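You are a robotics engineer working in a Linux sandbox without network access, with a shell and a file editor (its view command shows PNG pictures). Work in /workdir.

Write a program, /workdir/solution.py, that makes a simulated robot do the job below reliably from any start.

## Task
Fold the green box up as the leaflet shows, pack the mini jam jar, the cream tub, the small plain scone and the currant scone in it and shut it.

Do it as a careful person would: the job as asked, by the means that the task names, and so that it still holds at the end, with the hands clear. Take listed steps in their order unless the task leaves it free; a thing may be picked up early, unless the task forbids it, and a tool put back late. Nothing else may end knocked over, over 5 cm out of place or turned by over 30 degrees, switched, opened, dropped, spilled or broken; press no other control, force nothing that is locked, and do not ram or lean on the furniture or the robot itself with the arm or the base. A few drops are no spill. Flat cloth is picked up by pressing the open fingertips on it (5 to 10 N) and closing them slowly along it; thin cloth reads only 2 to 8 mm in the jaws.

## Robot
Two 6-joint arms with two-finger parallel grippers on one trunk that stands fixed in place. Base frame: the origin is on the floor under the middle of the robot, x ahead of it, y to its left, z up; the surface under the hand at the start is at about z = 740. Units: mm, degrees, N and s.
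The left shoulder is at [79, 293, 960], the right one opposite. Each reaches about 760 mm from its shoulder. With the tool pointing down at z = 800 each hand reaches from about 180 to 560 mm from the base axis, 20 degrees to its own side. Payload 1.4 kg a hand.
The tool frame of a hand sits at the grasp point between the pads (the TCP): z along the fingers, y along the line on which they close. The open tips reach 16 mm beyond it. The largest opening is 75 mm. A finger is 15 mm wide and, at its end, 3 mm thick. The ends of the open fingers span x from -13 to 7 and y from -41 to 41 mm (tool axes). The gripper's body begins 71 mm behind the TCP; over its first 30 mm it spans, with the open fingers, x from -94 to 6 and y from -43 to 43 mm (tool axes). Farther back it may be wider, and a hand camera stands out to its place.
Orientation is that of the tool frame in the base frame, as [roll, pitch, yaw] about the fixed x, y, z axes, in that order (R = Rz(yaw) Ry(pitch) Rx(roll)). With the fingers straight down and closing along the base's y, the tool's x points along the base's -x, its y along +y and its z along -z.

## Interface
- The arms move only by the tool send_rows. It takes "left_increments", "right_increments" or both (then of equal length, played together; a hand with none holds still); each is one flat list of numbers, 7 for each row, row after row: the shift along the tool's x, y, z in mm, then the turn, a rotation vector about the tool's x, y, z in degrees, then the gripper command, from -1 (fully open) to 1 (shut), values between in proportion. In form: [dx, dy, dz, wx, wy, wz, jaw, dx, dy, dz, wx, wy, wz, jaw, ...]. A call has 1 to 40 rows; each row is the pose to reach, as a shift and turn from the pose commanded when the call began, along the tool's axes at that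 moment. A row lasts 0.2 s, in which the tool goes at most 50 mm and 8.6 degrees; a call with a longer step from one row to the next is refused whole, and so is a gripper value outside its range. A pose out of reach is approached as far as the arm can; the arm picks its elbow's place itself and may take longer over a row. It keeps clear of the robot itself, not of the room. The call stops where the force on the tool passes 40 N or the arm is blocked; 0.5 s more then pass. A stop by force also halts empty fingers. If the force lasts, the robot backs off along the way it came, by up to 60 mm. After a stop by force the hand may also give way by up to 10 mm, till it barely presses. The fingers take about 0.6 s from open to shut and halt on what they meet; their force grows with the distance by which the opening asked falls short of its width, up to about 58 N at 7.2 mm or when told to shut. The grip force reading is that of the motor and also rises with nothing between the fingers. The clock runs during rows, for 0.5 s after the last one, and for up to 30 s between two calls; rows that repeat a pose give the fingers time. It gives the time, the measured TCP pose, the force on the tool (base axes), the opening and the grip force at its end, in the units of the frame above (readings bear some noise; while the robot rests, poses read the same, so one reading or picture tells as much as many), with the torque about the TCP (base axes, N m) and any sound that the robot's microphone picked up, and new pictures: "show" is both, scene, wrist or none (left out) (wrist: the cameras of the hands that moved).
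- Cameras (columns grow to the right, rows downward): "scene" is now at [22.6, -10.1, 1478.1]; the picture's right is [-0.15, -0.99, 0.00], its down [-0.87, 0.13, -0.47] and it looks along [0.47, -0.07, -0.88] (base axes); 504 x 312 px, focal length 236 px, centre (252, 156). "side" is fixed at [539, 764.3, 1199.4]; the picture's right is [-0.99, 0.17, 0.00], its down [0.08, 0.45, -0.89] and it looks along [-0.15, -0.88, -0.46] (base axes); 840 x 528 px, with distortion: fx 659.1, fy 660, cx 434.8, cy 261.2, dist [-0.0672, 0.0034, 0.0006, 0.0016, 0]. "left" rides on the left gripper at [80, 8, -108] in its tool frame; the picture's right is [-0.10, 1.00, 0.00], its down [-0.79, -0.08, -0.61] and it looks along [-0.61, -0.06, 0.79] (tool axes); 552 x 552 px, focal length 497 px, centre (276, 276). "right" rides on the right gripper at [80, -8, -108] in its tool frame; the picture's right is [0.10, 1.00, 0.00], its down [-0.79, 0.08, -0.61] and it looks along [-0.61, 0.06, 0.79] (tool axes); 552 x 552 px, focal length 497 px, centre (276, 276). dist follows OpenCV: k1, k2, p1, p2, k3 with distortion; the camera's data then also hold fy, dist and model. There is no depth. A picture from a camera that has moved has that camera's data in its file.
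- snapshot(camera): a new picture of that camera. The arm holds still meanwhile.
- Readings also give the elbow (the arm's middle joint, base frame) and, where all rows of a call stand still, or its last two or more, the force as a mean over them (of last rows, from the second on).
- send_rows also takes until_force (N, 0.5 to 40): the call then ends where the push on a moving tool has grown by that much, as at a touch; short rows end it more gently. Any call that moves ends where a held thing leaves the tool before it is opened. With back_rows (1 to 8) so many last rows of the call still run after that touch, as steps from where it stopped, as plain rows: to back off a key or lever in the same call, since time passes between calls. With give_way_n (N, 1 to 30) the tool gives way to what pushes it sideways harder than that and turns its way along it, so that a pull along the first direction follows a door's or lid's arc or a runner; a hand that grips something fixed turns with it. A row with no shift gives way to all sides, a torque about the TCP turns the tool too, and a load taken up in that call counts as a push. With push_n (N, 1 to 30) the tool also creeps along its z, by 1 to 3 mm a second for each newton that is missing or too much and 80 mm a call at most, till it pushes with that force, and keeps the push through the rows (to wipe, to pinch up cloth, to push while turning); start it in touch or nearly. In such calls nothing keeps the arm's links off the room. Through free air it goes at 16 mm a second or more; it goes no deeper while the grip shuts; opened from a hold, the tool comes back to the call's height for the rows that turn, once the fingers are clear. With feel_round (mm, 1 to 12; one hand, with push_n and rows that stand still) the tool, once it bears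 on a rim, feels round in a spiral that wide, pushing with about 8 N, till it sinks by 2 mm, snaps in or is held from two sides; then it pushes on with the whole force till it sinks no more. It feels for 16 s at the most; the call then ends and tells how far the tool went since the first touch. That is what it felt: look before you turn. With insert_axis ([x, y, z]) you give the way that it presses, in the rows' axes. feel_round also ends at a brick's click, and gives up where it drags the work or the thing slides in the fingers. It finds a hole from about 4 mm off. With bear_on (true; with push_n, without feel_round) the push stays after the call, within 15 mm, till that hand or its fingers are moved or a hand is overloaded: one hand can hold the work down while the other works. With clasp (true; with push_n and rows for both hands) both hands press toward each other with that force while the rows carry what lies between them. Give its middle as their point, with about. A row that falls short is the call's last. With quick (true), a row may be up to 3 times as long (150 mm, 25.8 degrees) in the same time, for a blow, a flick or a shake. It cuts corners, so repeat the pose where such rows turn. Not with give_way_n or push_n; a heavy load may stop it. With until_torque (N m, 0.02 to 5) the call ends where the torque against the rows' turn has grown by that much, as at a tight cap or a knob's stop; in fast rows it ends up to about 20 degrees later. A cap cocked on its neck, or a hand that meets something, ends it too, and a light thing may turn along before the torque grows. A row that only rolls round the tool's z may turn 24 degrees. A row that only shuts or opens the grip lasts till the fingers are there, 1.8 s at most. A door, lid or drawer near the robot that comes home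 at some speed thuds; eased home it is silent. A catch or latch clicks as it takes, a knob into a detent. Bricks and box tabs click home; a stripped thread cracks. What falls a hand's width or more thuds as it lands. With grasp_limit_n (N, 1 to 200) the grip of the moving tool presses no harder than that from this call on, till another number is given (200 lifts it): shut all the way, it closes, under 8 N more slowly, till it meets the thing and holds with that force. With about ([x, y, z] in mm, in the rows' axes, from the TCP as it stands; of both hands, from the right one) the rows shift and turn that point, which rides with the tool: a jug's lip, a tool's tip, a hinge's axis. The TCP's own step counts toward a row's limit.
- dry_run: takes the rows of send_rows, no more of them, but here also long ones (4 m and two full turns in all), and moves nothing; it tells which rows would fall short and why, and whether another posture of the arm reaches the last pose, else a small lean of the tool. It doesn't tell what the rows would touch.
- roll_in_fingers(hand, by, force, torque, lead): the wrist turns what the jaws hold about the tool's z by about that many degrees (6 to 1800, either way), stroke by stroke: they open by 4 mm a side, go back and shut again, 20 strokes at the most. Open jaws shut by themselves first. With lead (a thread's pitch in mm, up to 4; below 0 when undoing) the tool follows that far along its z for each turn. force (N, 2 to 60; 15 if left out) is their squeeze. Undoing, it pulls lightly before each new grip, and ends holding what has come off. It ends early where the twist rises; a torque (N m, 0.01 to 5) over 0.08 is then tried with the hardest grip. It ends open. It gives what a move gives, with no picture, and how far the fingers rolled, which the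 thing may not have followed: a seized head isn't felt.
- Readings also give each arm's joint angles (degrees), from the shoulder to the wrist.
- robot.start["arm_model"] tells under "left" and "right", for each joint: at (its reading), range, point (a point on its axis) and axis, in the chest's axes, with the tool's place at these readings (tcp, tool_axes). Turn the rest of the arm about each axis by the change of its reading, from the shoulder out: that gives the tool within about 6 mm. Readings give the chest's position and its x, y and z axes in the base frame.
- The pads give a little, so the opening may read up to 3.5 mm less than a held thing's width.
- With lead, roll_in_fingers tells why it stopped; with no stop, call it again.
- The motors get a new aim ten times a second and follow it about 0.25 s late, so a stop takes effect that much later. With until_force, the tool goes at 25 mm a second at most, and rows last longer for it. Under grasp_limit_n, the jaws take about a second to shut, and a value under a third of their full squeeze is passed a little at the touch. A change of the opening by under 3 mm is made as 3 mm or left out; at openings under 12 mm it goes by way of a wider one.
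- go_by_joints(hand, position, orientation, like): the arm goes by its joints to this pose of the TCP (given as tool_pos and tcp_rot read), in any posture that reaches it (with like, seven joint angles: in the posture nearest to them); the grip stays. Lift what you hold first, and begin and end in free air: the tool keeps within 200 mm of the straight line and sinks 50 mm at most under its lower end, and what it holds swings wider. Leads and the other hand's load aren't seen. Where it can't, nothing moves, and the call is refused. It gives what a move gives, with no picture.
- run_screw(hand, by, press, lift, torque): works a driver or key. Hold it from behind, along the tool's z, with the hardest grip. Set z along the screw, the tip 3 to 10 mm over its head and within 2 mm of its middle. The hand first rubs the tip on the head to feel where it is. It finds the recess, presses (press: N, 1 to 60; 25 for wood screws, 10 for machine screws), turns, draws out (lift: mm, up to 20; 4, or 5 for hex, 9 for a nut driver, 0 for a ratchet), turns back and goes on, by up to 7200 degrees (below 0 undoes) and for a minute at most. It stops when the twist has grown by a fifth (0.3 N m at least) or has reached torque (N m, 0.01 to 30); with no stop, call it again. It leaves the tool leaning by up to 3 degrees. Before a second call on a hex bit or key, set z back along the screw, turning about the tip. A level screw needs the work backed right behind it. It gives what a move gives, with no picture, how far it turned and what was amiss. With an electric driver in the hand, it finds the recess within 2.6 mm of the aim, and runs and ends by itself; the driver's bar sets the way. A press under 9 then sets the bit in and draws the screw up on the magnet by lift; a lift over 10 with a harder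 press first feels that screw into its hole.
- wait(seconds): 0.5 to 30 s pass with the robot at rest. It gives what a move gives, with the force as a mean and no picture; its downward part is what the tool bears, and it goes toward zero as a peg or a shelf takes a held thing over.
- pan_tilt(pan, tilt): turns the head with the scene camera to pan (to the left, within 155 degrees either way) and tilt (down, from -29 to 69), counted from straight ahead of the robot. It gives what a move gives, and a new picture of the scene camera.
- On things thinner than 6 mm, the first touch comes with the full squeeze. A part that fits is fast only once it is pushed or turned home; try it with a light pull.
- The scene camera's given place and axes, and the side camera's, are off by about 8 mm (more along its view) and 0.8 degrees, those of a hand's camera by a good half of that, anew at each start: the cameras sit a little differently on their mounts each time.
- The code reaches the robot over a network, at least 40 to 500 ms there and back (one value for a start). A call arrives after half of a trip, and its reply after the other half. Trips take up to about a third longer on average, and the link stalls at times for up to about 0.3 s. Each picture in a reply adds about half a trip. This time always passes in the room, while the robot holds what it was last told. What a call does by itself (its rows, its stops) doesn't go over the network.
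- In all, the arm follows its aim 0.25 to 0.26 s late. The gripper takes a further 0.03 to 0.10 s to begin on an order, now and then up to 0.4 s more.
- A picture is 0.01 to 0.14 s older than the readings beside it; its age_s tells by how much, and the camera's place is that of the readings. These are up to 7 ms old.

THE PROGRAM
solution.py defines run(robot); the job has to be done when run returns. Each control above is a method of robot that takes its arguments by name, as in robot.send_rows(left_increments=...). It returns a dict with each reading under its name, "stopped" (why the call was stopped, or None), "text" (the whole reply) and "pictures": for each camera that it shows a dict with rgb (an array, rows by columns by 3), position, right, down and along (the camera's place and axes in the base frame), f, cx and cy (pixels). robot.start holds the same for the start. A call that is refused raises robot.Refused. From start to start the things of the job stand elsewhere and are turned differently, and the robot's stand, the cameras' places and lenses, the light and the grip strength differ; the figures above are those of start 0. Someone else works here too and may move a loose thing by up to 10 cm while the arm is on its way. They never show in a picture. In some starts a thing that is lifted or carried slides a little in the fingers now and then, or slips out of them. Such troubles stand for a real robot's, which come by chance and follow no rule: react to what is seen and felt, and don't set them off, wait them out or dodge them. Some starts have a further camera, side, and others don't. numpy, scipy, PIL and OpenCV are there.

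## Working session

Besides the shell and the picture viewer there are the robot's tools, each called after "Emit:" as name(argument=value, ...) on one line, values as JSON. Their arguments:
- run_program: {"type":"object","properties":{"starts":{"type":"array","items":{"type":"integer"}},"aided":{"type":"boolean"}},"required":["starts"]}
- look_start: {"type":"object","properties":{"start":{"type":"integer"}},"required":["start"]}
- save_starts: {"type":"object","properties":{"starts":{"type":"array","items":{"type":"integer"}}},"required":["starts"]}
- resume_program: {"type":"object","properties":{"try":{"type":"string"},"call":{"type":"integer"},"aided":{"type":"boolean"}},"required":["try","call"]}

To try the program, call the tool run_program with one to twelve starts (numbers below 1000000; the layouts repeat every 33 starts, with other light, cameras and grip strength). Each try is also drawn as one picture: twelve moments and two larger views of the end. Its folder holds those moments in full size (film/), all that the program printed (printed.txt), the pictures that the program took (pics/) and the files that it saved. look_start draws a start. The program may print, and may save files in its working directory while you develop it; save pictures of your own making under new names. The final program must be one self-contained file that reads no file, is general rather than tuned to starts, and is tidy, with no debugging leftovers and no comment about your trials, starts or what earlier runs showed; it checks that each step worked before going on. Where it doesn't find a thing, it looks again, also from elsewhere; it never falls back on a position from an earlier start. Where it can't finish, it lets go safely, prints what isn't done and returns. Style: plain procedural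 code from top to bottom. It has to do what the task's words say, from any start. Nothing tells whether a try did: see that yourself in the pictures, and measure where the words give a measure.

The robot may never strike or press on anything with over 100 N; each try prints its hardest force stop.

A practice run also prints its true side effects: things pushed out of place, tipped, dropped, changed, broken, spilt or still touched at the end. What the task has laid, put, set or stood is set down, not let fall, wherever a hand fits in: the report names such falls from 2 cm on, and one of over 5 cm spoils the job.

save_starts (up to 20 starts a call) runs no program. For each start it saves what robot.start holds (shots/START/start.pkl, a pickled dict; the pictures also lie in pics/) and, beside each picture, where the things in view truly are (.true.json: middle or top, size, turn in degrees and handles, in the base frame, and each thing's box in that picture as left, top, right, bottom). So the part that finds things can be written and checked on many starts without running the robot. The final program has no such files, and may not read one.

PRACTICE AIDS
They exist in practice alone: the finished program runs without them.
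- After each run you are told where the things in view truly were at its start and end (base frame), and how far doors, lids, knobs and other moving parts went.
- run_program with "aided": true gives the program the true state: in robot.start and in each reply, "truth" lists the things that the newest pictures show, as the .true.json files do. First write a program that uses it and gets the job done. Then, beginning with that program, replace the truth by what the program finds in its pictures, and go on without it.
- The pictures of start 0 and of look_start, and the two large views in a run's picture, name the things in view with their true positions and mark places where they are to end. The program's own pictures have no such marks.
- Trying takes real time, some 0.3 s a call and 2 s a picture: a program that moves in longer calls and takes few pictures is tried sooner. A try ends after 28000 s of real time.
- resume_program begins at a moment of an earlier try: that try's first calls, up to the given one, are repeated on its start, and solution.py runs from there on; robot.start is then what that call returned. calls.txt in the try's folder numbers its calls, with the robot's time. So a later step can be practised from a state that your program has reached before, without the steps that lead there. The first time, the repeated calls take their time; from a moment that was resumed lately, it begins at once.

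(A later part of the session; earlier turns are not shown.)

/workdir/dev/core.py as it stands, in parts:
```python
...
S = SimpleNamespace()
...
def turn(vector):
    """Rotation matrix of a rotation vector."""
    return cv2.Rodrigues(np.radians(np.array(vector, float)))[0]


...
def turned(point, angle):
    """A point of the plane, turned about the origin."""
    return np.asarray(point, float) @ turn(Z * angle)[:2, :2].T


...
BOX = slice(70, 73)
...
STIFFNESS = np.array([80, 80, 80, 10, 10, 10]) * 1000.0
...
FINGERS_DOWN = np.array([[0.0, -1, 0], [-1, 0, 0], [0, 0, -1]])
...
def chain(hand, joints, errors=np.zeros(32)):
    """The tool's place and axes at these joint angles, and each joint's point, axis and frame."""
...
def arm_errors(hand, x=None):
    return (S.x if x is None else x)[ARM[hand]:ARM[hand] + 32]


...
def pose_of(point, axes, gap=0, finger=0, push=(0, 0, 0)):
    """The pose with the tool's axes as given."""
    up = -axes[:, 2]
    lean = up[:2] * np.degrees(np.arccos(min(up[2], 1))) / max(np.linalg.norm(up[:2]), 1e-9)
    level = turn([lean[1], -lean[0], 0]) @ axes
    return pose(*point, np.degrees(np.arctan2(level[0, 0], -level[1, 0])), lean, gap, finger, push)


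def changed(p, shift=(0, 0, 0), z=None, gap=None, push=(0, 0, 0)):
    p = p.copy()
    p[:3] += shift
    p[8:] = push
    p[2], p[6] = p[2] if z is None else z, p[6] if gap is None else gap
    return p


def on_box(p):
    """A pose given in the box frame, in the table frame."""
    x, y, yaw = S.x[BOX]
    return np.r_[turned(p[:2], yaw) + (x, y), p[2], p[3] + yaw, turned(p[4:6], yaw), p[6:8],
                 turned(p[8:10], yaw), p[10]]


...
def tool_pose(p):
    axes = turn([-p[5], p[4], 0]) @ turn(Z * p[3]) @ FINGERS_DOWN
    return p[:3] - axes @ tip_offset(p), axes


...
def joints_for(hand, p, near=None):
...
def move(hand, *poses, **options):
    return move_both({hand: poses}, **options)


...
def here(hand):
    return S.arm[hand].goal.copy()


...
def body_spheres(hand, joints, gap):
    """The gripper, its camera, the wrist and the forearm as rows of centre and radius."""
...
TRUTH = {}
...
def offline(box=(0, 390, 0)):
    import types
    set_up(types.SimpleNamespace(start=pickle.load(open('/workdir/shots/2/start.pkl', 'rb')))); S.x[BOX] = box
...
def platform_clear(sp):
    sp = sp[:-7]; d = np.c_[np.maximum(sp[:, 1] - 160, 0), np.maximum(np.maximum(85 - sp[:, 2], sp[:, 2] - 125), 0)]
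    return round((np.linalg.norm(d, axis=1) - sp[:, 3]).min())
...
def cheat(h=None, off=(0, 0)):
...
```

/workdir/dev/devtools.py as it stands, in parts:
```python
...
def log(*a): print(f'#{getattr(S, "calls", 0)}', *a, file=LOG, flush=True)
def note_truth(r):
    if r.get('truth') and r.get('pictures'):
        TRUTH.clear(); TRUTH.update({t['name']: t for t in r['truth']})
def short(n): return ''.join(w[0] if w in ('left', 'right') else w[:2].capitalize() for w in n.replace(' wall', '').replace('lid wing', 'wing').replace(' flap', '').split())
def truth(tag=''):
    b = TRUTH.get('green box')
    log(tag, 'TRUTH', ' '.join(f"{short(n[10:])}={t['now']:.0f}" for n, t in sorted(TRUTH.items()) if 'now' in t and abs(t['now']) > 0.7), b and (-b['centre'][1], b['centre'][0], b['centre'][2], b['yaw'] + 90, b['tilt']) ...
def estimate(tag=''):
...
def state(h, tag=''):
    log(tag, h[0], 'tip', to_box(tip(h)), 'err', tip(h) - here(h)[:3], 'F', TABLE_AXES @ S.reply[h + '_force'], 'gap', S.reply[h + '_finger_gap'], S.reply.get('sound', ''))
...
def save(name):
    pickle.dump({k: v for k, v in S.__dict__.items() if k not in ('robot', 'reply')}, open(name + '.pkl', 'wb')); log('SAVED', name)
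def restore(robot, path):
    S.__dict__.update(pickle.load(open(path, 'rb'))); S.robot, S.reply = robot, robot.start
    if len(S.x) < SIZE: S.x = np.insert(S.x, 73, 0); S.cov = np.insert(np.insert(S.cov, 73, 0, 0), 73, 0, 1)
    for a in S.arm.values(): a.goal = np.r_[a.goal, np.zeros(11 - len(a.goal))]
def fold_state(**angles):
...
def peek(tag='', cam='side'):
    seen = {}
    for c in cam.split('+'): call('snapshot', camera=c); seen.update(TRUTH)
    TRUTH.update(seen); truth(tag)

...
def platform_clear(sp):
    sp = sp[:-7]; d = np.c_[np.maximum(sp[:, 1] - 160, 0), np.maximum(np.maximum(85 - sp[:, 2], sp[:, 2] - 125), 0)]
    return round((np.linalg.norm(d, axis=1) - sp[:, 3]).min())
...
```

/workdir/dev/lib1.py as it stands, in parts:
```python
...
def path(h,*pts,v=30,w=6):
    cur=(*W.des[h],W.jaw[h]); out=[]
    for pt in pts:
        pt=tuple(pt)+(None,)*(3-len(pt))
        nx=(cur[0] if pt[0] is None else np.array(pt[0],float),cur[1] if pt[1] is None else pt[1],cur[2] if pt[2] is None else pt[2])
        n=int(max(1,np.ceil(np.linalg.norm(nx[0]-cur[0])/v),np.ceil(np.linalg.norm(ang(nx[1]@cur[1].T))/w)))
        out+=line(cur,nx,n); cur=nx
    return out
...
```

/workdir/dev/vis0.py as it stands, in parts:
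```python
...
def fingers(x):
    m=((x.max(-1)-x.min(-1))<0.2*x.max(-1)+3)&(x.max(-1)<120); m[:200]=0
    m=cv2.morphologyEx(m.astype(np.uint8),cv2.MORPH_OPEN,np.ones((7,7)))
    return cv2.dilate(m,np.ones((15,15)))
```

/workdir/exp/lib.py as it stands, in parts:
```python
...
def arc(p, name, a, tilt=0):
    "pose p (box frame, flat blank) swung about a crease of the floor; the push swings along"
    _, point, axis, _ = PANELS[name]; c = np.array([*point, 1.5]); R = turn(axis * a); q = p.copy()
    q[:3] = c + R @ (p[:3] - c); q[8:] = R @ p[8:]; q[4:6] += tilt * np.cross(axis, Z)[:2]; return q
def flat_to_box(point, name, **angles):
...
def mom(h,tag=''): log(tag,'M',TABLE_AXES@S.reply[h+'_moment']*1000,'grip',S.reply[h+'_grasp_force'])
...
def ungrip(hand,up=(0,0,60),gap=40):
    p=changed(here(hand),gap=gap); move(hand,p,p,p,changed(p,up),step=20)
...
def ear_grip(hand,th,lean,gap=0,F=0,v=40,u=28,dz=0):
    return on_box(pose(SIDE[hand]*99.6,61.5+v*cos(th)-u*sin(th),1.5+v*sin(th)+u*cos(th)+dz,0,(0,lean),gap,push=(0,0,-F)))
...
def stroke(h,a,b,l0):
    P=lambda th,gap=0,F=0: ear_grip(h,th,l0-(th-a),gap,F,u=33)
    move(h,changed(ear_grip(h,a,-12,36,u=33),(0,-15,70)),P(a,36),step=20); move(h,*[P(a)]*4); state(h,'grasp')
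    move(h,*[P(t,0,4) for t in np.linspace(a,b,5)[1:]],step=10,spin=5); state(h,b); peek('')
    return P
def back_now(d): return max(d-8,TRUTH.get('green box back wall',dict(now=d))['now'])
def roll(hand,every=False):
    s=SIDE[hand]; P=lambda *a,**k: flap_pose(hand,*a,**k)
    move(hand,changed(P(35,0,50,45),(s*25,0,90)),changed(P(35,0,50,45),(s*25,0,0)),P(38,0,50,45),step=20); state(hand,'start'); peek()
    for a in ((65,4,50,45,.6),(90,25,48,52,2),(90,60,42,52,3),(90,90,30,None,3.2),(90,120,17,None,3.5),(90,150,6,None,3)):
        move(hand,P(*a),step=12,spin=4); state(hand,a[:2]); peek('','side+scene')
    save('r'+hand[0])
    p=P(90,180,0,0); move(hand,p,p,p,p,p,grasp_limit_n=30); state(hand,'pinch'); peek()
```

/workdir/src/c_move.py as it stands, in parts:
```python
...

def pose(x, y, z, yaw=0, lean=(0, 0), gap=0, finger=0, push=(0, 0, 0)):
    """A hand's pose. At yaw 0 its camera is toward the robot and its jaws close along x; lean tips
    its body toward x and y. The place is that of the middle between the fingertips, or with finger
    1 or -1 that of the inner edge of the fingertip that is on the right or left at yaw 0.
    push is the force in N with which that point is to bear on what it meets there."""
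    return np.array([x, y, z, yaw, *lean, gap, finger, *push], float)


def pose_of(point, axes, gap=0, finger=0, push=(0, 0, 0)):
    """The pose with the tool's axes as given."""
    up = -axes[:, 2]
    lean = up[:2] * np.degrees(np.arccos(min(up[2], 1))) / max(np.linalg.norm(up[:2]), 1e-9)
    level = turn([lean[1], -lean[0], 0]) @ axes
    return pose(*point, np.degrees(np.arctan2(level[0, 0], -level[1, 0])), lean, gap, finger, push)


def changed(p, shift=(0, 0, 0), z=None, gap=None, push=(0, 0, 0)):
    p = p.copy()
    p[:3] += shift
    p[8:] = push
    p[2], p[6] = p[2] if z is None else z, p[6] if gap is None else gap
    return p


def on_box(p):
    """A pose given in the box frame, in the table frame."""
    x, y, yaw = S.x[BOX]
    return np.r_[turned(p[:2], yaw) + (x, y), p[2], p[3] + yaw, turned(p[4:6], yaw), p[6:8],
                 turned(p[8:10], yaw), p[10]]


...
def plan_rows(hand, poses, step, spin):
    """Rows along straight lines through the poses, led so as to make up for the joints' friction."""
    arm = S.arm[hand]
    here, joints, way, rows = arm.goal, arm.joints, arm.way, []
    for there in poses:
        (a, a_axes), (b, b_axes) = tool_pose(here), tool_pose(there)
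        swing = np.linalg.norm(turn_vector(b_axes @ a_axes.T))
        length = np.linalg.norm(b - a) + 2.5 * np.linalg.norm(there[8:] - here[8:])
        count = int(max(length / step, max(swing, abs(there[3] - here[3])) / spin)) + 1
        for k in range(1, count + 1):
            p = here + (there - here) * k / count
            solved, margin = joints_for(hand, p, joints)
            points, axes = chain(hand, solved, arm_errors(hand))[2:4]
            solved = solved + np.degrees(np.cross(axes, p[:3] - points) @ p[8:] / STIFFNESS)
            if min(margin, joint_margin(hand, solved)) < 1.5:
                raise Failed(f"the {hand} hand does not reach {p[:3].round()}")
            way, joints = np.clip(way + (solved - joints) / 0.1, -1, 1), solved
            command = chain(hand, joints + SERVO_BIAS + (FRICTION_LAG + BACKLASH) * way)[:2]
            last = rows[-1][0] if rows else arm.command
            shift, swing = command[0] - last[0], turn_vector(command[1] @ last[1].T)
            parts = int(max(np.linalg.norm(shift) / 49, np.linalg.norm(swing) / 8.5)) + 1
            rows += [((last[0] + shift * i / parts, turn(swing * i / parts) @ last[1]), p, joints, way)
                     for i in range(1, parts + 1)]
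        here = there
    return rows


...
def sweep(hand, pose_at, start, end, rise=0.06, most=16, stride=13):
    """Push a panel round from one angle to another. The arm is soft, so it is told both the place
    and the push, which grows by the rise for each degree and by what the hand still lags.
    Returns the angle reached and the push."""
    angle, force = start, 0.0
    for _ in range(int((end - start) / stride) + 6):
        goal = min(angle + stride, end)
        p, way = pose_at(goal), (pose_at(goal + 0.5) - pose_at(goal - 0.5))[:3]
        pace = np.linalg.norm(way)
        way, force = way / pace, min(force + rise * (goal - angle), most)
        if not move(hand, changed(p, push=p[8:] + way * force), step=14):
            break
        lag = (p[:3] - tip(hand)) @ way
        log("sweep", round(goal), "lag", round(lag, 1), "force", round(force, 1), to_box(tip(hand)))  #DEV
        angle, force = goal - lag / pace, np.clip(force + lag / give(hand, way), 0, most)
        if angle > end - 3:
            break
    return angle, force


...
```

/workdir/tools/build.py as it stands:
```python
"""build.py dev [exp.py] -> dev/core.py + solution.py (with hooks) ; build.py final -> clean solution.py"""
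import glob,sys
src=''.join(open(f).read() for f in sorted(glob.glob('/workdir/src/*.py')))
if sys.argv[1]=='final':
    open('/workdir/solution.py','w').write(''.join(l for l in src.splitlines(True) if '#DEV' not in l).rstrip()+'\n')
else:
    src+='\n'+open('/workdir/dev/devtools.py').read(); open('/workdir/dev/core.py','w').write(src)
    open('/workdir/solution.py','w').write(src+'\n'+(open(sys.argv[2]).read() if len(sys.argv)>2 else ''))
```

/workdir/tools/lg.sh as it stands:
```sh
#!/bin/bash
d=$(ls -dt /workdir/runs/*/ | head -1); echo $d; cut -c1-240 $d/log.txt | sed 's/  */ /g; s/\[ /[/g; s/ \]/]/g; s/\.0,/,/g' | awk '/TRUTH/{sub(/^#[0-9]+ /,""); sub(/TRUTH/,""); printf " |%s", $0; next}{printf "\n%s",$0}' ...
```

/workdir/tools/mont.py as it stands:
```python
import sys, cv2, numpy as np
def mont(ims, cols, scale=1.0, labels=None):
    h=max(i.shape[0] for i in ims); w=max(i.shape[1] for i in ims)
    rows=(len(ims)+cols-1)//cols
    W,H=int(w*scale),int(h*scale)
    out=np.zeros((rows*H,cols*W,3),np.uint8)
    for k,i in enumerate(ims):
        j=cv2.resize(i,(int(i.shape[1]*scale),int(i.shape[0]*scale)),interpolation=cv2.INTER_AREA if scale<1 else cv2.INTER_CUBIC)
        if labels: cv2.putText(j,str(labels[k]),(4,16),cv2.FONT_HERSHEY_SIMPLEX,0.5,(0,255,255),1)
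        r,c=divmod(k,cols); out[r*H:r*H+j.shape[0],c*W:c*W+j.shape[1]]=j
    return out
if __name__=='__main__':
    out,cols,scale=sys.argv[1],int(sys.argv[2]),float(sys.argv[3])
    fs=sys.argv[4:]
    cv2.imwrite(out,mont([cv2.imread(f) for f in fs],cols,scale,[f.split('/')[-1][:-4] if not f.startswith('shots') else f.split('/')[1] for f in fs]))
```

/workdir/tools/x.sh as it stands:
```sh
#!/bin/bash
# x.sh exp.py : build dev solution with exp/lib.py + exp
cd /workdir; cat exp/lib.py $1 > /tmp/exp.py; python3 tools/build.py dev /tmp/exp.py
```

```bash
cd /workdir; tail -20 runs/050_start2/calls.txt | cut -c1-220; grep -rih "click\|sound" runs/050_start2/*.txt | head; ls runs/050_start2 runs/050_start2/pics | tail -32 | tr '\n' ' '
```

```text
269 469.4 s send_rows
270 469.8 s snapshot
271 470.4 s snapshot
272 472.5 s send_rows
273 472.9 s snapshot
274 474.6 s send_rows
275 475.0 s snapshot
276 477.4 s send_rows
277 477.8 s snapshot
278 479.1 s send_rows
279 479.5 s snapshot
280 481.4 s send_rows
281 481.8 s snapshot
282 483.1 s send_rows
283 483.5 s snapshot
284 484.1 s snapshot
285 486.2 s send_rows
286 486.6 s snapshot
287 487.3 s snapshot
288 487.8 s snapshot
e.pkl film film.png log.txt moves.txt pics printed.txt solution.py  runs/050_start2/pics: 331_scene.json 331_scene.png 333_side.json 333_side.png 335_side.json 335_side.png 337_side.json 337_side.png 339_side.json 339_side.png 341_side.json 341_side.png 343_side.json 343_side.png 344_scene.json 344_scene.png 346_side.json 346_side.png 347_scene.json 347_scene.png 348_right.json 348_right.png 
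```

```bash
cd /workdir; python3 tools/mont.py view/a.png 2 1.3 $(ls runs/050_start2/pics/*right.png | tail -1) $(ls runs/050_start2/pics/*scene.png | tail -1)
```

```text
(no output)
```

View /workdir/view/a.png

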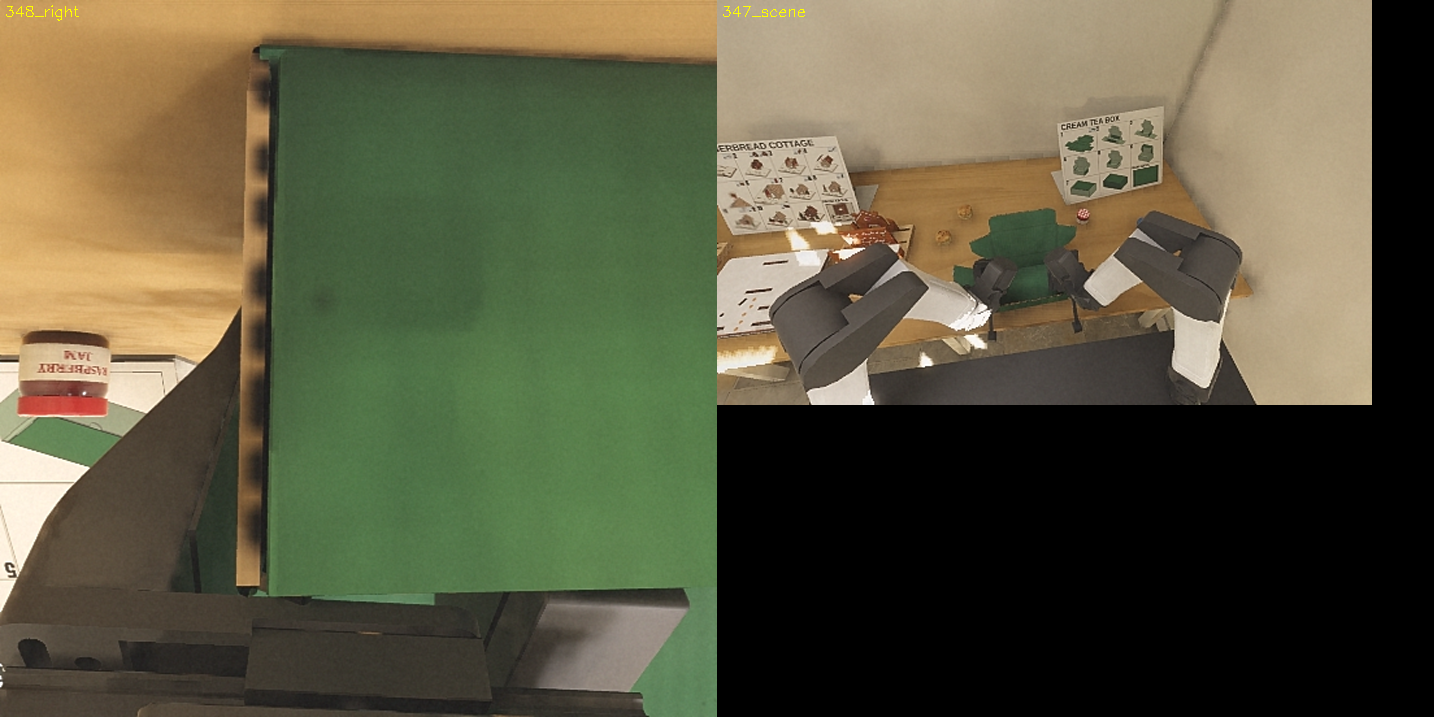

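```bash
cd /workdir; python3 - <<'E'
s=open('dev/devtools.py').read()
s=s.replace("def note_truth(r):\n","def note_truth(r):\n    extra = [k for k in r if not k.startswith(('left', 'right', 'chest', 'head')) and k not in ('clock', 'stopped', 'text', 'pictures', 'truth')]\n    if extra: log('EXTRA', {k: r[k] for k in extra})\n    for l in r.get('text', '').split('\\n'):\n        if any(w in l for w in ('sound', 'click', 'thud', 'heard', 'microphone')): log('TEXT', l[:200])\n")
open('dev/devtools.py','w').write(s)
E
cat > exp/e7.py <<'E'
def run(robot):
    restore(robot,'/workdir/runs/049_start2/rr.pkl'); h='right'
    W=lambda z,gap,pitch=32,y=0,F=0: on_box(pose_of((100,y,z),turn(X*pitch)@FINGERS_DOWN,gap,0,(0,0,-F)))
    p=here(h); place,axes=tool_pose(p); p[:3]=place+axes@(2,0,16); p[7]=0; S.arm[h].goal=p
    move(h,W(36,18),W(20,17),step=10,spin=4); state(h,'loose'); peek()
    move(h,*[W(20,0)]*5,grasp_limit_n=200); state(h,'pinch'); peek(); save('e')
    move(h,W(20,30),W(20,30),W(20,30),W(20,30),step=10); state(h,'open'); peek('','side+scene')
    move(h,changed(W(20,30),(0,-50,80)),step=20); peek('','side+scene+right')
E
tools/x.sh exp/e7.py; python3 dev/fake.py
```

```text
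fake ok 282
```

Emit:
resume_program(try="049_start2", call=271, aided=true)

```text
start 2: the program ran to its end; ended at 482 s after 11 calls; force stops 0; side effects: tea box left back ear is still touched; tea box left front ear is still touched; picture: runs/051_start2/film.png
truly, at the start (base frame, mm): green box middle [388.0, -44.0, 742.0], turned -90.0 degrees; mini jam jar middle [568.0, -282.0, 761.0], turned -25.0 degrees; green box inside top [392.0, -44.0, 743.0], turned -90.0 degrees; cream tub middle [515.0, -431.0, 757.0], turned -10.0 degrees; small plain scone middle [658.0, 192.0, 758.0], turned 87.0 degrees; currant scone middle [363.0, 282.0, 758.0], turned 44.0 degrees; green box right front ear middle [295.0, -171.0, 742.0], turned to -0.0 degrees (shut 90.0, open 0.0); green box left front ear middle [295.0, 84.0, 742.0], turned to -0.0 degrees (shut 90.0, open 0.0); green box right outer wall middle [389.0, -180.0, 742.0], turned to 0.0 degrees (shut 90.0, open 0.0); green box right wall top middle [389.0, -216.0, 742.0], turned to -0.0 degrees (shut 90.0, open 0.0); green box right inner wall middle [389.0, -252.0, 742.0], turned to -0.0 degrees (shut 90.0, open 0.0); green box front wall middle [294.0, -44.0, 742.0], turned to -0.0 degrees (shut 90.0, open 0.0); green box left outer wall middle [388.0, 93.0, 742.0], turned to 0.0 degrees (shut 90.0, open 0.0); green box right back ear middle [482.0, -171.0, 742.0], turned to -0.0 degrees (shut 90.0, open 0.0); green box left wall top middle [388.0, 129.0, 742.0], turned to -0.0 degrees (shut 90.0, open 0.0); green box left inner wall middle [388.0, 165.0, 742.0], turned to -0.0 degrees (shut 90.0, open 0.0)
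truly, at the end (base frame, mm): green box middle [355.0, -17.0, 742.0], turned -89.0 degrees; mini jam jar middle [579.0, -227.0, 761.0], turned -31.0 degrees; green box inside top [359.0, -17.0, 744.0], turned -89.0 degrees; cream tub middle [515.0, -431.0, 757.0], turned -10.0 degrees; small plain scone middle [658.0, 192.0, 758.0], turned 87.0 degrees; currant scone middle [554.0, 257.0, 758.0], turned 42.0 degrees; green box left back ear middle [391.0, 84.0, 776.0], turned to 90.0 degrees (shut 90.0, open 0.0); green box left outer wall middle [353.0, 111.0, 763.0], turned to 41.7 degrees (shut 90.0, open 0.0); green box left front ear middle [315.0, 79.0, 776.0], turned to 97.6 degrees (shut 90.0, open 0.0); green box left wall top middle [353.0, 139.0, 787.0], turned to 1.2 degrees (shut 90.0, open 0.0); green box right inner wall middle [357.0, -130.0, 815.0], turned to 61.3 degrees (shut 90.0, open 0.0); green box right front ear middle [318.0, -118.0, 778.0], turned to 87.9 degrees (shut 90.0, open 0.0); green box left inner wall middle [352.0, 165.0, 812.0], turned to 1.2 degrees (shut 90.0, open 0.0); green box right wall top middle [357.0, -160.0, 799.0], turned to 42.7 degrees (shut 90.0, open 0.0); green box left lid wing middle [429.0, 102.0, 867.0], turned to 0.0 degrees (shut 90.0, open 0.0); green box right outer wall middle [357.0, -140.0, 769.0], turned to 52.1 degrees (shut 90.0, open 0.0)
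truly, parts that move: green box right front ear turns from 90 (shut) to 0 (open) degrees: -0 at the start, -0 to 89.6 on the way, 87.9 at the end; green box left front ear turns from 90 (shut) to 0 (open) degrees: -0 at the start, -0 to 97.6 on the way, 97.6 at the end; green box right outer wall turns from 90 (shut) to 0 (open) degrees: 0 at the start, 0 to 90 on the way, 52.1 at the end; green box right wall top turns from 90 (shut) to 0 (open) degrees: -0 at the start, -0 to 75.3 on the way, 42.7 at the end; green box right inner wall turns from 90 (shut) to 0 (open) degrees: -0 at the start, -0 to 111.8 on the way, 61.3 at the end; green box front wall turns from 90 (shut) to 0 (open) degrees: -0 at the start, -0 to -0 on the way, -0 at the end; green box left outer wall turns from 90 (shut) to 0 (open) degrees: 0 at the start, 0 to 41.9 on the way, 41.7 at the end; green box right back ear turns from 90 (shut) to 0 (open) degrees: -0 at the start, -0 to -0 on the way, -0 at the end
```

```bash
cd /workdir; tools/lg.sh | cut -c1-260
```

```text
/workdir/runs/051_start2/
#272 loose r tip [94.9 3.2 24.7] err [-5.2 3.1 4.7] F [-1.2 -0.3 3.6] gap 15.7 
#273 EXTRA {'taken': ''} | lBaEa=89 lFrEa=96 lIn=1 lOu=42 lTo=1 rFrEa=90 rIn=101 rOu=89 rTo=71 (18, 356, 741, 2, 0)
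#274 pinch r tip [96.9 3.5 24.7] err [-3.2 3.4 4.7] F [-1.3 0.8 5.2] gap 8.5 
#275 EXTRA {'taken': ''} | lBaEa=89 lFrEa=96 lIn=1 lOu=42 lTo=1 rFrEa=90 rIn=112 rOu=90 rTo=68 (17, 356, 741, 2, 0)
#275 SAVED e
#276 open r tip [97.3 2.4 22.8] err [-2.8 2.3 2.8] F [0.5 -0.5 2.] gap 30.6 
#277 EXTRA {'taken': ''}
#278 EXTRA {'taken': ''} | lBaEa=89 lFrEa=96 lIn=1 lOu=42 lTo=1 rFrEa=89 rIn=104 rOu=89 rTo=65 (17, 356, 741, 2, 0)
#280 EXTRA {'taken': ''}
#281 EXTRA {'taken': ''}
#282 EXTRA {'taken': ''} | lBaEa=90 lFrEa=98 lIn=1 lOu=42 lTo=1 rFrEa=88 rIn=61 rOu=52 rTo=43 (17, 355, 742, 1, 0)
```

```bash
cd /workdir; sed -i "s/'pictures', 'truth')\]/'pictures', 'truth', 'taken', 'arm_model')]/" dev/devtools.py
cat > exp/e7.py <<'E'
def run(robot):
    restore(robot,'/workdir/runs/050_start2/e.pkl'); h='right'; log([l[:90] for l in robot.start['text'].split('\n')]); note_truth(robot.start)
    W=lambda z,gap,pitch=45,y=18,F=0: on_box(pose_of((98,y,z),turn(X*pitch)@FINGERS_DOWN,gap,0,(0,0,-F)))
    move(h,W(18,0),W(18,30),W(18,30),W(18,30),W(18,30),step=10); state(h,'open'); peek()
    move(h,W(28,40),step=10); state(h,'open'); peek()
    move(h,changed(W(28,40),(0,-40,80)),step=20); peek('','side+scene+right')
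E
tools/x.sh exp/e7.py
```

```text
(no output)
```

Emit:
resume_program(try="050_start2", call=282, aided=true)

```text
start 2: the program ran to its end; ended at 491 s after 8 calls; force stops 0; side effects: tea box left back ear is still touched; tea box right inner is still touched; tea box front is still touched; tea box left front ear is still touched; picture: runs/052_start2/film.png
truly, at the start (base frame, mm): green box middle [388.0, -44.0, 742.0], turned -90.0 degrees; mini jam jar middle [568.0, -282.0, 761.0], turned -25.0 degrees; green box inside top [392.0, -44.0, 743.0], turned -90.0 degrees; cream tub middle [515.0, -431.0, 757.0], turned -10.0 degrees; small plain scone middle [658.0, 192.0, 758.0], turned 87.0 degrees; currant scone middle [363.0, 282.0, 758.0], turned 44.0 degrees; green box right front ear middle [295.0, -171.0, 742.0], turned to -0.0 degrees (shut 90.0, open 0.0); green box left front ear middle [295.0, 84.0, 742.0], turned to -0.0 degrees (shut 90.0, open 0.0); green box right outer wall middle [389.0, -180.0, 742.0], turned to 0.0 degrees (shut 90.0, open 0.0); green box right wall top middle [389.0, -216.0, 742.0], turned to -0.0 degrees (shut 90.0, open 0.0); green box right inner wall middle [389.0, -252.0, 742.0], turned to -0.0 degrees (shut 90.0, open 0.0); green box front wall middle [294.0, -44.0, 742.0], turned to -0.0 degrees (shut 90.0, open 0.0); green box left outer wall middle [388.0, 93.0, 742.0], turned to 0.0 degrees (shut 90.0, open 0.0); green box right back ear middle [482.0, -171.0, 742.0], turned to -0.0 degrees (shut 90.0, open 0.0); green box left wall top middle [388.0, 129.0, 742.0], turned to -0.0 degrees (shut 90.0, open 0.0); green box left inner wall middle [388.0, 165.0, 742.0], turned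 to -0.0 degrees (shut 90.0, open 0.0)
truly, at the end (base frame, mm): green box middle [358.0, -17.0, 741.0], turned -87.0 degrees; mini jam jar middle [579.0, -227.0, 761.0], turned -31.0 degrees; green box inside top [362.0, -17.0, 743.0], turned -87.0 degrees; cream tub middle [515.0, -431.0, 757.0], turned -10.0 degrees; small plain scone middle [658.0, 192.0, 758.0], turned 87.0 degrees; currant scone middle [554.0, 257.0, 758.0], turned 42.0 degrees; green box right front ear middle [325.0, -119.0, 776.0], turned to 89.4 degrees (shut 90.0, open 0.0); green box right outer wall middle [363.0, -120.0, 775.0], turned to 89.2 degrees (shut 90.0, open 0.0); green box left back ear middle [391.0, 86.0, 776.0], turned to 88.4 degrees (shut 90.0, open 0.0); green box right inner wall middle [363.0, -107.0, 779.0], turned to 103.8 degrees (shut 90.0, open 0.0); green box left outer wall middle [352.0, 111.0, 764.0], turned to 41.8 degrees (shut 90.0, open 0.0); green box left front ear middle [315.0, 79.0, 776.0], turned to 95.4 degrees (shut 90.0, open 0.0); green box right wall top middle [363.0, -118.0, 809.0], turned to 63.1 degrees (shut 90.0, open 0.0); green box left wall top middle [351.0, 138.0, 788.0], turned to 1.2 degrees (shut 90.0, open 0.0); green box left inner wall middle [349.0, 164.0, 813.0], turned to 1.2 degrees (shut 90.0, open 0.0); green box left lid wing middle [429.0, 103.0, 867.0], turned to 0.0 degrees (shut 90.0, open 0.0)
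truly, parts that move: green box right front ear turns from 90 (shut) to 0 (open) degrees: -0 at the start, -0 to 90.7 on the way, 89.4 at the end; green box left front ear turns from 90 (shut) to 0 (open) degrees: -0 at the start, -0 to 96.1 on the way, 95.4 at the end; green box right outer wall turns from 90 (shut) to 0 (open) degrees: 0 at the start, 0 to 90 on the way, 89.2 at the end; green box right wall top turns from 90 (shut) to 0 (open) degrees: -0 at the start, -0 to 75.3 on the way, 63.1 at the end; green box right inner wall turns from 90 (shut) to 0 (open) degrees: -0 at the start, -0 to 110 on the way, 103.8 at the end; green box front wall turns from 90 (shut) to 0 (open) degrees: -0 at the start, -0 to -0 on the way, -0 at the end; green box left outer wall turns from 90 (shut) to 0 (open) degrees: 0 at the start, 0 to 41.9 on the way, 41.8 at the end; green box right back ear turns from 90 (shut) to 0 (open) degrees: -0 at the start, -0 to -0 on the way, -0 at the end
```

```bash
cd /workdir; d=$(ls -dt runs/*/ | head -1); head -1 $d/log.txt | cut -c1-1500; tools/lg.sh | tail -n +3 | cut -c1-260
```

```text
#284 ['clock: 483.1', 'left_tool_pos: [367.3, 96.1, 775.5]', 'left_tcp_rot: [-180.0, 47.6, -178.2]', 'left_force: [-0.9, -1.0, 16.9]', 'left_moment: [0.09, 0.13, 0.08]', 'left_finger_gap: 2.2', 'left_grasp_force: 60.2', 'left_joint angles: [44.0, 24.8, 0.0, 140.1, -22.3, 121.9, 34.7]', 'left_elbow: [153.9, 209.1, 1199.9]', 'right_tool_pos: [360.6, -122.9, 760.4]', 'right_tcp_rot: [-176.2, 41.5, -170.9]', 'right_force: [-2.0, -0.1, 19.1]', 'right_moment: [-0.29, 0.75, -0.17]', 'right_finger_gap: 8.5', 'right_grasp_force: 60.6', 'right_joint angles: [38.2, 24.5, 0.0, 143.3, -23.8, 112.3, 23.2]', 'right_elbow: [162.1, -219.9, 1199.9]', 'right hand out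 of reach, approached as far as the arm can: row 1 (row 1: the arm would mee', "right joints allow a turn about the tool's z of: [0.0, -120.0]", 'chest position: [-0.3, 0.1, 960.0]', 'chest axes: [[1.0, 0.0, 0.0005], [0.0, 1.0, -0.0001], [-0.0005, 0.0001, 1.0]]', 'head pan, tilt: [-6.8, 50.0]']
#285 open r tip [88. 17.1 17.4] err [-9.9 -1.2 -0.6] F [-0.7 -2.9 21.2] gap 29.3  | lBaEa=88 lFrEa=95 lIn=1 lOu=42 lTo=1 rFrEa=90 rIn=109 rOu=90 rTo=70 (16, 359, 741, 3, 0)
#287 open r tip [89.5 12.5 15.6] err [-8.3 -5.8 -12.4] F [-3.7 3.2 7.4] gap 40.0  | lBaEa=88 lFrEa=95 lIn=1 lOu=42 lTo=1 rFrEa=90 rIn=109 rOu=90 rTo=70 (16, 359, 741, 3, 0)
#289 STOP None ["right hand out of reach, approached as far as the arm can: row 1 (row 1: the arm would meet the robot's body; short by 16.0 mm and 1.0 degrees)"] | lBaEa=88 lFrEa=95 lIn=1 lOu=42 lTo=1 rFrEa=89 rIn=104 rOu=89 rTo=63 (17, 358, 741, 3, 0)
```

```bash
cd /workdir
cat > /tmp/t.py <<'E'
import sys; sys.path.insert(0,'/workdir/dev')
from core import *; exec(open('/workdir/exp/lib.py').read()); offline((19,361,0))
def cmd(h,p):
    j,m=joints_for(h,p); pts,ax=chain(h,j,arm_errors(h))[2:4]
    return j+np.degrees(np.cross(ax,p[:3]-pts)@p[8:]/STIFFNESS)
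for h,ps in (('left',[ear_grip('left',88,-53,0,F,u=33) for F in (0,13,17,20)]),('right',[on_box(pose_of((100,18,13),turn(X*45)@FINGERS_DOWN,17,0,(0,0,-F))) for F in (0,12,18,24)])):
    for p in ps:
        j=cmd(h,p); sp=body_spheres(h,j,p[6]); k=np.argsort(sp[:-7,1]-sp[:-7,3])[:1]; place,axes=chain(h,j)[:2]
        print(h,p[10],j,'tcp',place,'cam',place+axes@(87,0,-112),'min y',sp[k],platform_clear(sp))
import pickle,glob
for f in glob.glob('/workdir/runs/*/out.pkl'):
    for h,w,j,j0 in pickle.load(open(f,'rb')):
        sp=body_spheres(h,j,0); k=np.argsort(sp[:-7,1]-sp[:-7,3])[:1]; place,axes=chain(h,j)[:2]; print(w[:30],j,'cam',place+axes@(87,0,-112),'wrist',chain(h,j)[2][3],platform_clear(sp))
E
python3 /tmp/t.py
```

```text
left 0.0 [ 45.9  24.1 139.2 -26.1 125.   31.8] tcp [-80.6 379.3  53.9] cam [-80.6 237.5  51.8] min y [[-218.   139.8  430.8   36. ]] 60
left -13.0 [ 45.9  27.5 141.6 -16.2 120.3  31.8] tcp [-116.5  327.3    3.5] cam [-120.8  189.2   35.4] min y [[-209.   148.4  424.8   36. ]] 34
left -17.0 [ 45.9  28.6 142.4 -13.2 118.9  31.8] tcp [-129.   309.8   -8.6] cam [-133.1  174.4   33.7] min y [[-206.3  151.1  422.8   36. ]] 29
left -20.0 [ 45.9  29.4 142.9 -10.9 117.8  31.8] tcp [-138.8  296.2  -16.5] cam [-142.2  163.5   33.5] min y [[-204.3  153.   421.3   36. ]] 28
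right 0.0 [ 39.1  24.8 142.9 -25.6 116.5  29.9] tcp [119.  369.1  25.7] cam [119.  228.4  43.4] min y [[226.1 150.9 429.7  36. ]] 56
right -12.0 [ 39.1  27.8 144.9 -17.3 113.2  29.9] tcp [147.6 319.3 -11.7] cam [148.3 185.4  34.9] min y [[219.4 159.2 424.4  36. ]] 32
right -18.0 [ 39.1  29.2 145.9 -13.2 111.5  29.9] tcp [163.3 292.6 -25.5] cam [162.6 164.3  35. ] min y [[216.1 163.2 421.6  36. ]] 26
right -24.0 [ 39.1  30.7 146.9  -9.1 109.9  29.9] tcp [179.6 265.  -35.9] cam [176.4 143.9  37.9] min y [[176.4 143.9  37.9  24. ]] 23
the arm would meet the robot's [ 59.9  31.9 117.4  33.2  87.5 -27.6] cam [-143.9  218.1  138.4] wrist [ -9.4 228.8 264. ] 18
the arm would meet the robot's [ 59.8  24.8 114.3  43.4  87.5 -27.7] cam [-143.9  218.4  188.2] wrist [ -9.3 229.1 313.8] 25
the arm would meet the robot's [ 75.8  11.4 117.   54.1  87.6 -11.7] cam [-143.6  124.7  250. ] wrist [ -8.  134.1 373.7] -6
the arm would meet the robot's [ 57.1  25.  129.5  28.   87.5  59.6] cam [-53.2  82.7 143.5] wrist [-55.6 218.4 263.8] -6
the arm would meet the robot's [ 55.8  17.5 125.1  39.9  87.5  58.2] cam [-53.1  90.8 193.3] wrist [-55.6 226.6 313.5] 4
the arm would meet the robot's [ 44.9  41.8 115.5  25.3  87.5  47.3] cam [-52.7 168.9  94.1] wrist [-56.2 305.4 214. ] -15
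the arm would meet the robot's [ 69.6  44.1 117.8  -1.8 133.6 -27.4] cam [-92.6 223.8  88.3] wrist [ 15.4 177.5 195.3] -10
the arm would meet the robot's [ 78.2  27.6 117.2  24.1 136.3 -15.4] cam [-92.8 168.2 179.3] wrist [ 25.4 128.3 288.2] 7
the arm would meet the robot's [ 55.9  31.6 157.7 -60.8  82.4 -28.8] cam [-155.   225.    18.7] wrist [-152.9  159.7  193.4] 7
the arm would meet the robot's [ 64.8  39.2 138.9 -42.1 120.2 -36.8] cam [-126.7  246.7   50.2] wrist [-69.2 168.5 181.7] -5
the arm would meet the robot's [ 72.   37.5 115.1  19.8 116.  -18.1] cam [-93.6 190.9 119. ] wrist [ 29.4 167.5 239.5] 0
the arm would meet the robot's [ 63.9  53.7 118.8 -40.1 145.3 -52.3] cam [-90.3 278.3  68.7] wrist [ -9.1 202.7 141. ] 10
the arm would meet the robot's [  1.4  34.3 141.5   5.1  37.5   4.8] cam [-247.5  173.1  102. ] wrist [-294.1  306.4  198.2] -11
```

```bash
cd /workdir; python3 - <<'E'
s=open('src/c_move.py').read()
s=s.replace('''finger=0, push=(0, 0, 0)):
    """A hand's pose.''','''finger=0, push=(0, 0, 0), bear=0):
    """A hand's pose.''').replace('''on what it meets there."""
    return np.array([x, y, z, yaw, *lean, gap, finger, *push], float)''','''on what it meets there, or with bear the
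    point that lies so far up the fingers."""
    return np.array([x, y, z, yaw, *lean, gap, finger, *push, bear], float)''')
s=s.replace("def pose_of(point, axes, gap=0, finger=0, push=(0, 0, 0)):","def pose_of(point, axes, gap=0, finger=0, push=(0, 0, 0), bear=0):").replace("""    return pose(*point, np.degrees(np.arctan2(level[0, 0], -level[1, 0])), lean, gap, finger, push)""","""    yaw = np.degrees(np.arctan2(level[0, 0], -level[1, 0]))
    return pose(*point, yaw, lean, gap, finger, push, bear)""")
s=s.replace("p[8:] = push","p[8:11] = push").replace("turned(p[8:10], yaw), p[10]]","turned(p[8:10], yaw), p[10:]]").replace("there[8:] - here[8:]","there[8:11] - here[8:11]")
s=s.replace("""            solved = solved + np.degrees(np.cross(axes, p[:3] - points) @ p[8:] / STIFFNESS)""","""            levers = p[:3] - p[11] * tool_pose(p)[1][:, 2] - points
            solved = solved + np.degrees(np.cross(axes, levers) @ p[8:11] / STIFFNESS)""").replace("push=p[8:] + way","push=p[8:11] + way")
open('src/c_move.py','w').write(s)
s=open('exp/lib.py').read().replace("q[8:] = R @ p[8:]","q[8:11] = R @ p[8:11]"); open('exp/lib.py','w').write(s)
s=open('dev/devtools.py').read().replace("np.zeros(11 - len","np.zeros(12 - len").replace("np.maximum(sp[:, 1] - 160, 0), np.maximum(np.maximum(85 - sp[:, 2], sp[:, 2] - 125), 0)]","np.maximum(sp[:, 1] - np.where(sp[:, 2] > 60, 160, 140), 0), np.maximum(sp[:, 2] - 125, 0)]"); open('dev/devtools.py','w').write(s)
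E
cat > exp/e7.py <<'E'
def run(robot):
    restore(robot,'/workdir/runs/049_start2/rr.pkl'); h='right'
    W=lambda z,gap,pitch=45,y=22,F=0: on_box(pose_of((99,y,z),turn(X*pitch)@FINGERS_DOWN,gap,0,(0,0,-F),82))
    p=here(h); place,axes=tool_pose(p); p[:3]=place+axes@(2,0,16); p[7]=0; S.arm[h].goal=p
    move(h,W(36,18,36,3),W(30,14),W(17,14),step=10,spin=4); state(h,'loose'); peek()
    for F in (12,20,26,31):
        move(h,W(16,14,F=F),step=6); state(h,F); mom(h); peek()
    save('e')
    move(h,*[W(16,0,F=31)]*5,grasp_limit_n=200); state(h,'pinch'); peek('','side+scene'); 
    move(h,W(17,0),W(20,30),W(20,30),W(20,30),W(24,30),step=10); state(h,'open'); peek()
    move(h,changed(W(28,36),(0,-40,80)),step=20); peek('','side+scene+right'); save('f')
E
tools/x.sh exp/e7.py; python3 dev/fake.py
```

```text
PLATFORM 278 [65, 3]
PLATFORM 280 [65, -9]
PLATFORM 282 [65, -9]
PLATFORM 287 [65, 10]
fake ok 290
```

Emit:
resume_program(try="049_start2", call=271, aided=true)

```text
start 2: the program ran to its end; ended at 491 s after 19 calls; force stops 0; side effects: tea box left back ear is still touched; tea box right inner is still touched; tea box front is still touched; tea box right front ear is still touched; picture: runs/053_start2/film.png
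truly, at the start (base frame, mm): green box middle [388.0, -44.0, 742.0], turned -90.0 degrees; mini jam jar middle [568.0, -282.0, 761.0], turned -25.0 degrees; green box inside top [392.0, -44.0, 743.0], turned -90.0 degrees; cream tub middle [515.0, -431.0, 757.0], turned -10.0 degrees; small plain scone middle [658.0, 192.0, 758.0], turned 87.0 degrees; currant scone middle [363.0, 282.0, 758.0], turned 44.0 degrees; green box right front ear middle [295.0, -171.0, 742.0], turned to -0.0 degrees (shut 90.0, open 0.0); green box left front ear middle [295.0, 84.0, 742.0], turned to -0.0 degrees (shut 90.0, open 0.0); green box right outer wall middle [389.0, -180.0, 742.0], turned to 0.0 degrees (shut 90.0, open 0.0); green box right wall top middle [389.0, -216.0, 742.0], turned to -0.0 degrees (shut 90.0, open 0.0); green box right inner wall middle [389.0, -252.0, 742.0], turned to -0.0 degrees (shut 90.0, open 0.0); green box front wall middle [294.0, -44.0, 742.0], turned to -0.0 degrees (shut 90.0, open 0.0); green box left outer wall middle [388.0, 93.0, 742.0], turned to 0.0 degrees (shut 90.0, open 0.0); green box right back ear middle [482.0, -171.0, 742.0], turned to -0.0 degrees (shut 90.0, open 0.0); green box left wall top middle [388.0, 129.0, 742.0], turned to -0.0 degrees (shut 90.0, open 0.0); green box left inner wall middle [388.0, 165.0, 742.0], turned to -0.0 degrees (shut 90.0, open 0.0)
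truly, at the end (base frame, mm): green box middle [361.0, -22.0, 742.0], turned -85.0 degrees; mini jam jar middle [579.0, -227.0, 761.0], turned -31.0 degrees; green box inside top [365.0, -22.0, 743.0], turned -85.0 degrees; cream tub middle [515.0, -431.0, 757.0], turned -10.0 degrees; small plain scone middle [658.0, 192.0, 758.0], turned 87.0 degrees; currant scone middle [554.0, 257.0, 758.0], turned 42.0 degrees; green box right front ear middle [330.0, -125.0, 777.0], turned to 89.5 degrees (shut 90.0, open 0.0); green box right outer wall middle [369.0, -126.0, 775.0], turned to 89.5 degrees (shut 90.0, open 0.0); green box left back ear middle [390.0, 82.0, 776.0], turned to 85.9 degrees (shut 90.0, open 0.0); green box right inner wall middle [368.0, -115.0, 778.0], turned to 105.7 degrees (shut 90.0, open 0.0); green box left outer wall middle [350.0, 105.0, 764.0], turned to 41.8 degrees (shut 90.0, open 0.0); green box left front ear middle [315.0, 73.0, 777.0], turned to 93.1 degrees (shut 90.0, open 0.0); green box right wall top middle [368.0, -123.0, 809.0], turned to 66.0 degrees (shut 90.0, open 0.0); green box left wall top middle [348.0, 132.0, 788.0], turned to 1.2 degrees (shut 90.0, open 0.0); green box left inner wall middle [346.0, 158.0, 813.0], turned to 1.2 degrees (shut 90.0, open 0.0); green box left lid wing middle [428.0, 100.0, 867.0], turned to 0.0 degrees (shut 90.0, open 0.0)
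truly, parts that move: green box right front ear turns from 90 (shut) to 0 (open) degrees: -0 at the start, -0 to 90.6 on the way, 89.5 at the end; green box left front ear turns from 90 (shut) to 0 (open) degrees: -0 at the start, -0 to 96.1 on the way, 93.1 at the end; green box right outer wall turns from 90 (shut) to 0 (open) degrees: 0 at the start, 0 to 90.2 on the way, 89.5 at the end; green box right wall top turns from 90 (shut) to 0 (open) degrees: -0 at the start, -0 to 75.3 on the way, 66 at the end; green box right inner wall turns from 90 (shut) to 0 (open) degrees: -0 at the start, -0 to 108.7 on the way, 105.7 at the end; green box front wall turns from 90 (shut) to 0 (open) degrees: -0 at the start, -0 to -0 on the way, -0 at the end; green box left outer wall turns from 90 (shut) to 0 (open) degrees: 0 at the start, 0 to 41.9 on the way, 41.8 at the end; green box right back ear turns from 90 (shut) to 0 (open) degrees: -0 at the start, -0 to -0 on the way, -0 at the end
```

```bash
cd /workdir; tools/lg.sh | sed 's/lBaEa=.*lTo=1//' | cut -c1-260
```

```text
/workdir/runs/053_start2/
#272 EXTRA {'stopped in row 7 (right hand)': 'the held thing left the tool; the commanded pose is now the measured one'}
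#272 STOP stopped in row 7 (right hand): the held thing left the tool; the commanded pose is now the measured one []
#272 loose r tip [92.7 22.1 24.1] err [0. 0. 0.] F [0.9 -0.4 1.] gap 13.7  |  rFrEa=90 rIn=104 rOu=90 rTo=70 (15, 365, 743, 4, 1)
#274 12 r tip [93. 20.5 15.7] err [-5.9 -1.7 -0.3] F [-1.5 -3.7 14.4] gap 13.7 
#274 M [-260. 120. 70.] grip 3.5 |  rFrEa=90 rIn=105 rOu=90 rTo=70 (15, 363, 742, 5, 0)
#276 STOP None ["right hand out of reach, approached as far as the arm can: row 4 (row 4: the arm would meet the robot's body; short by 4.0 mm and 1.0 degrees)"]
#276 20 r tip [94.1 18.8 14.3] err [0. 0. 0.] F [-0.1 -3.1 20.9] gap 13.7 
#276 M [-500. 110. 60.] grip 3.3 |  rFrEa=90 rIn=105 rOu=90 rTo=70 (15, 363, 742, 5, 0)
#278 STOP None ["right hand out of reach, approached as far as the arm can: row 1 (row 1: the arm would meet the robot's body; short by 21.0 mm and 4.0 degrees)"]
#278 26 r tip [93.8 18.7 14.3] err [0. 0. 0.] F [0. -2.3 20.5] gap 13.7 
#278 M [-470. 80. 50.] grip 3.0 |  rFrEa=90 rIn=105 rOu=90 rTo=70 (15, 363, 742, 5, 0)
#280 STOP None ["right hand out of reach, approached as far as the arm can: row 1 (row 1: the arm would meet the robot's body; short by 22.0 mm and 4.0 degrees)"]
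#280 31 r tip [93.9 18.7 14.2] err [0. 0. 0.] F [-0.4 -1.8 19.3] gap 13.7 
#280 M [-500. 80. 40.] grip 2.9 |  rFrEa=90 rIn=105 rOu=90 rTo=70 (15, 363, 742, 5, 0)
#281 SAVED e
#282 STOP None ["right hand out of reach, approached as far as the arm can: row 1 (row 1: the arm would meet the robot's body; short by 34.0 mm and 6.0 degrees)"]
#282 pinch r tip [94.5 18.4 14.] err [0. 0. 0.] F [1.5 -1.9 22.6] gap 11.0  |  rFrEa=90 rIn=109 rOu=90 rTo=69 (15, 363, 741, 5, 0)
#285 open r tip [100.1 12.8 8.2] err [1.4 -9.2 -15.8] F [-3.8 0.8 8.9] gap 30.2  |  rFrEa=89 rIn=104 rOu=89 rTo=66 (18, 364, 742, 6, 0)
#287 STOP None ["right hand out of reach, approached as far as the arm can: row 1 (row 1: the arm would meet the robot's body; short by 13.0 mm and 1.0 degrees)"] |  rFrEa=90 rIn=106 rOu=90 rTo=66 (22, 361, 742, 5, 0)
#290 SAVED f
```

```bash
cd /workdir; python3 - <<'E'
s=open('exp/lib.py').read()
s=s.replace("def back_now(d): return max(d-8,TRUTH.get('green box back wall',dict(now=d))['now'])","def back_now(d): peek('back','side+scene'); a=TRUTH.get('green box back wall',dict(now=d))['now']; return a if a>20 else d")
open('exp/lib.py','w').write(s)
E
cat > exp/e7.py <<'E'
def run(robot):
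    restore(robot,'/workdir/runs/048_start2/c.pkl'); g='right'; h='left'
    move(g,changed(here(g)),changed(here(g),(-22,20,5)),changed(here(g),(-22,20,0)),changed(here(g),(-22,20,0),push=(0,0,-8)),step=10); cheat()
    P=stroke(h,32,88,5); move(h,P(58,0,2),step=10); ungrip(h,(0,-30,60))
    P=stroke(h,back_now(40),89,6); move(h,P(89,0,15),step=10); state(h,'pressed'); peek('','side+scene')
    move(g,changed(here(g)),step=10); ungrip(g,(20,0,90)); move(g,changed(here(g),(120,0,40))); cheat(); save('d')
    roll(g); save('e')
    ungrip(g,(0,-40,60),36); peek('rel'); save('f')
E
python3 - <<'E'
s=open('/workdir/exp/lib.py').read()
s=s.replace("(90,90,30,None,3.2),(90,120,17,None,3.5),(90,150,6,None,3))","(90,90,30,None,3.5),(90,105,24,None,4),(90,125,17,None,4),(90,150,6,None,3))").replace("p=P(90,180,0,0); move(hand,p,p,p,p,p,grasp_limit_n=30)","p=P(90,180,0,0); p[:3]+=turned((3*s,0),S.x[BOX][2]).tolist()+[0]; move(hand,p,p,p,p,p,grasp_limit_n=200)")
open('/workdir/exp/lib.py','w').write(s)
E
tools/x.sh exp/e7.py; python3 dev/fake.py
```

```text
ARMS 246 7
PLATFORM 248 [10, 122]
PLATFORM 251 [10, 133]
PLATFORM 252 [10, 143]
PLATFORM 253 [10, 158]
PLATFORM 254 [10, 35]
PLATFORM 256 [10, 35]
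PLATFORM 259 [10, 32]
PLATFORM 262 [10, 27]
PLATFORM 265 [10, 24]
PLATFORM 268 [10, 22]
PLATFORM 271 [10, 22]
PLATFORM 274 [10, 27]
PLATFORM 277 [10, 35]
PLATFORM 279 [10, 12]
fake ok 280
```

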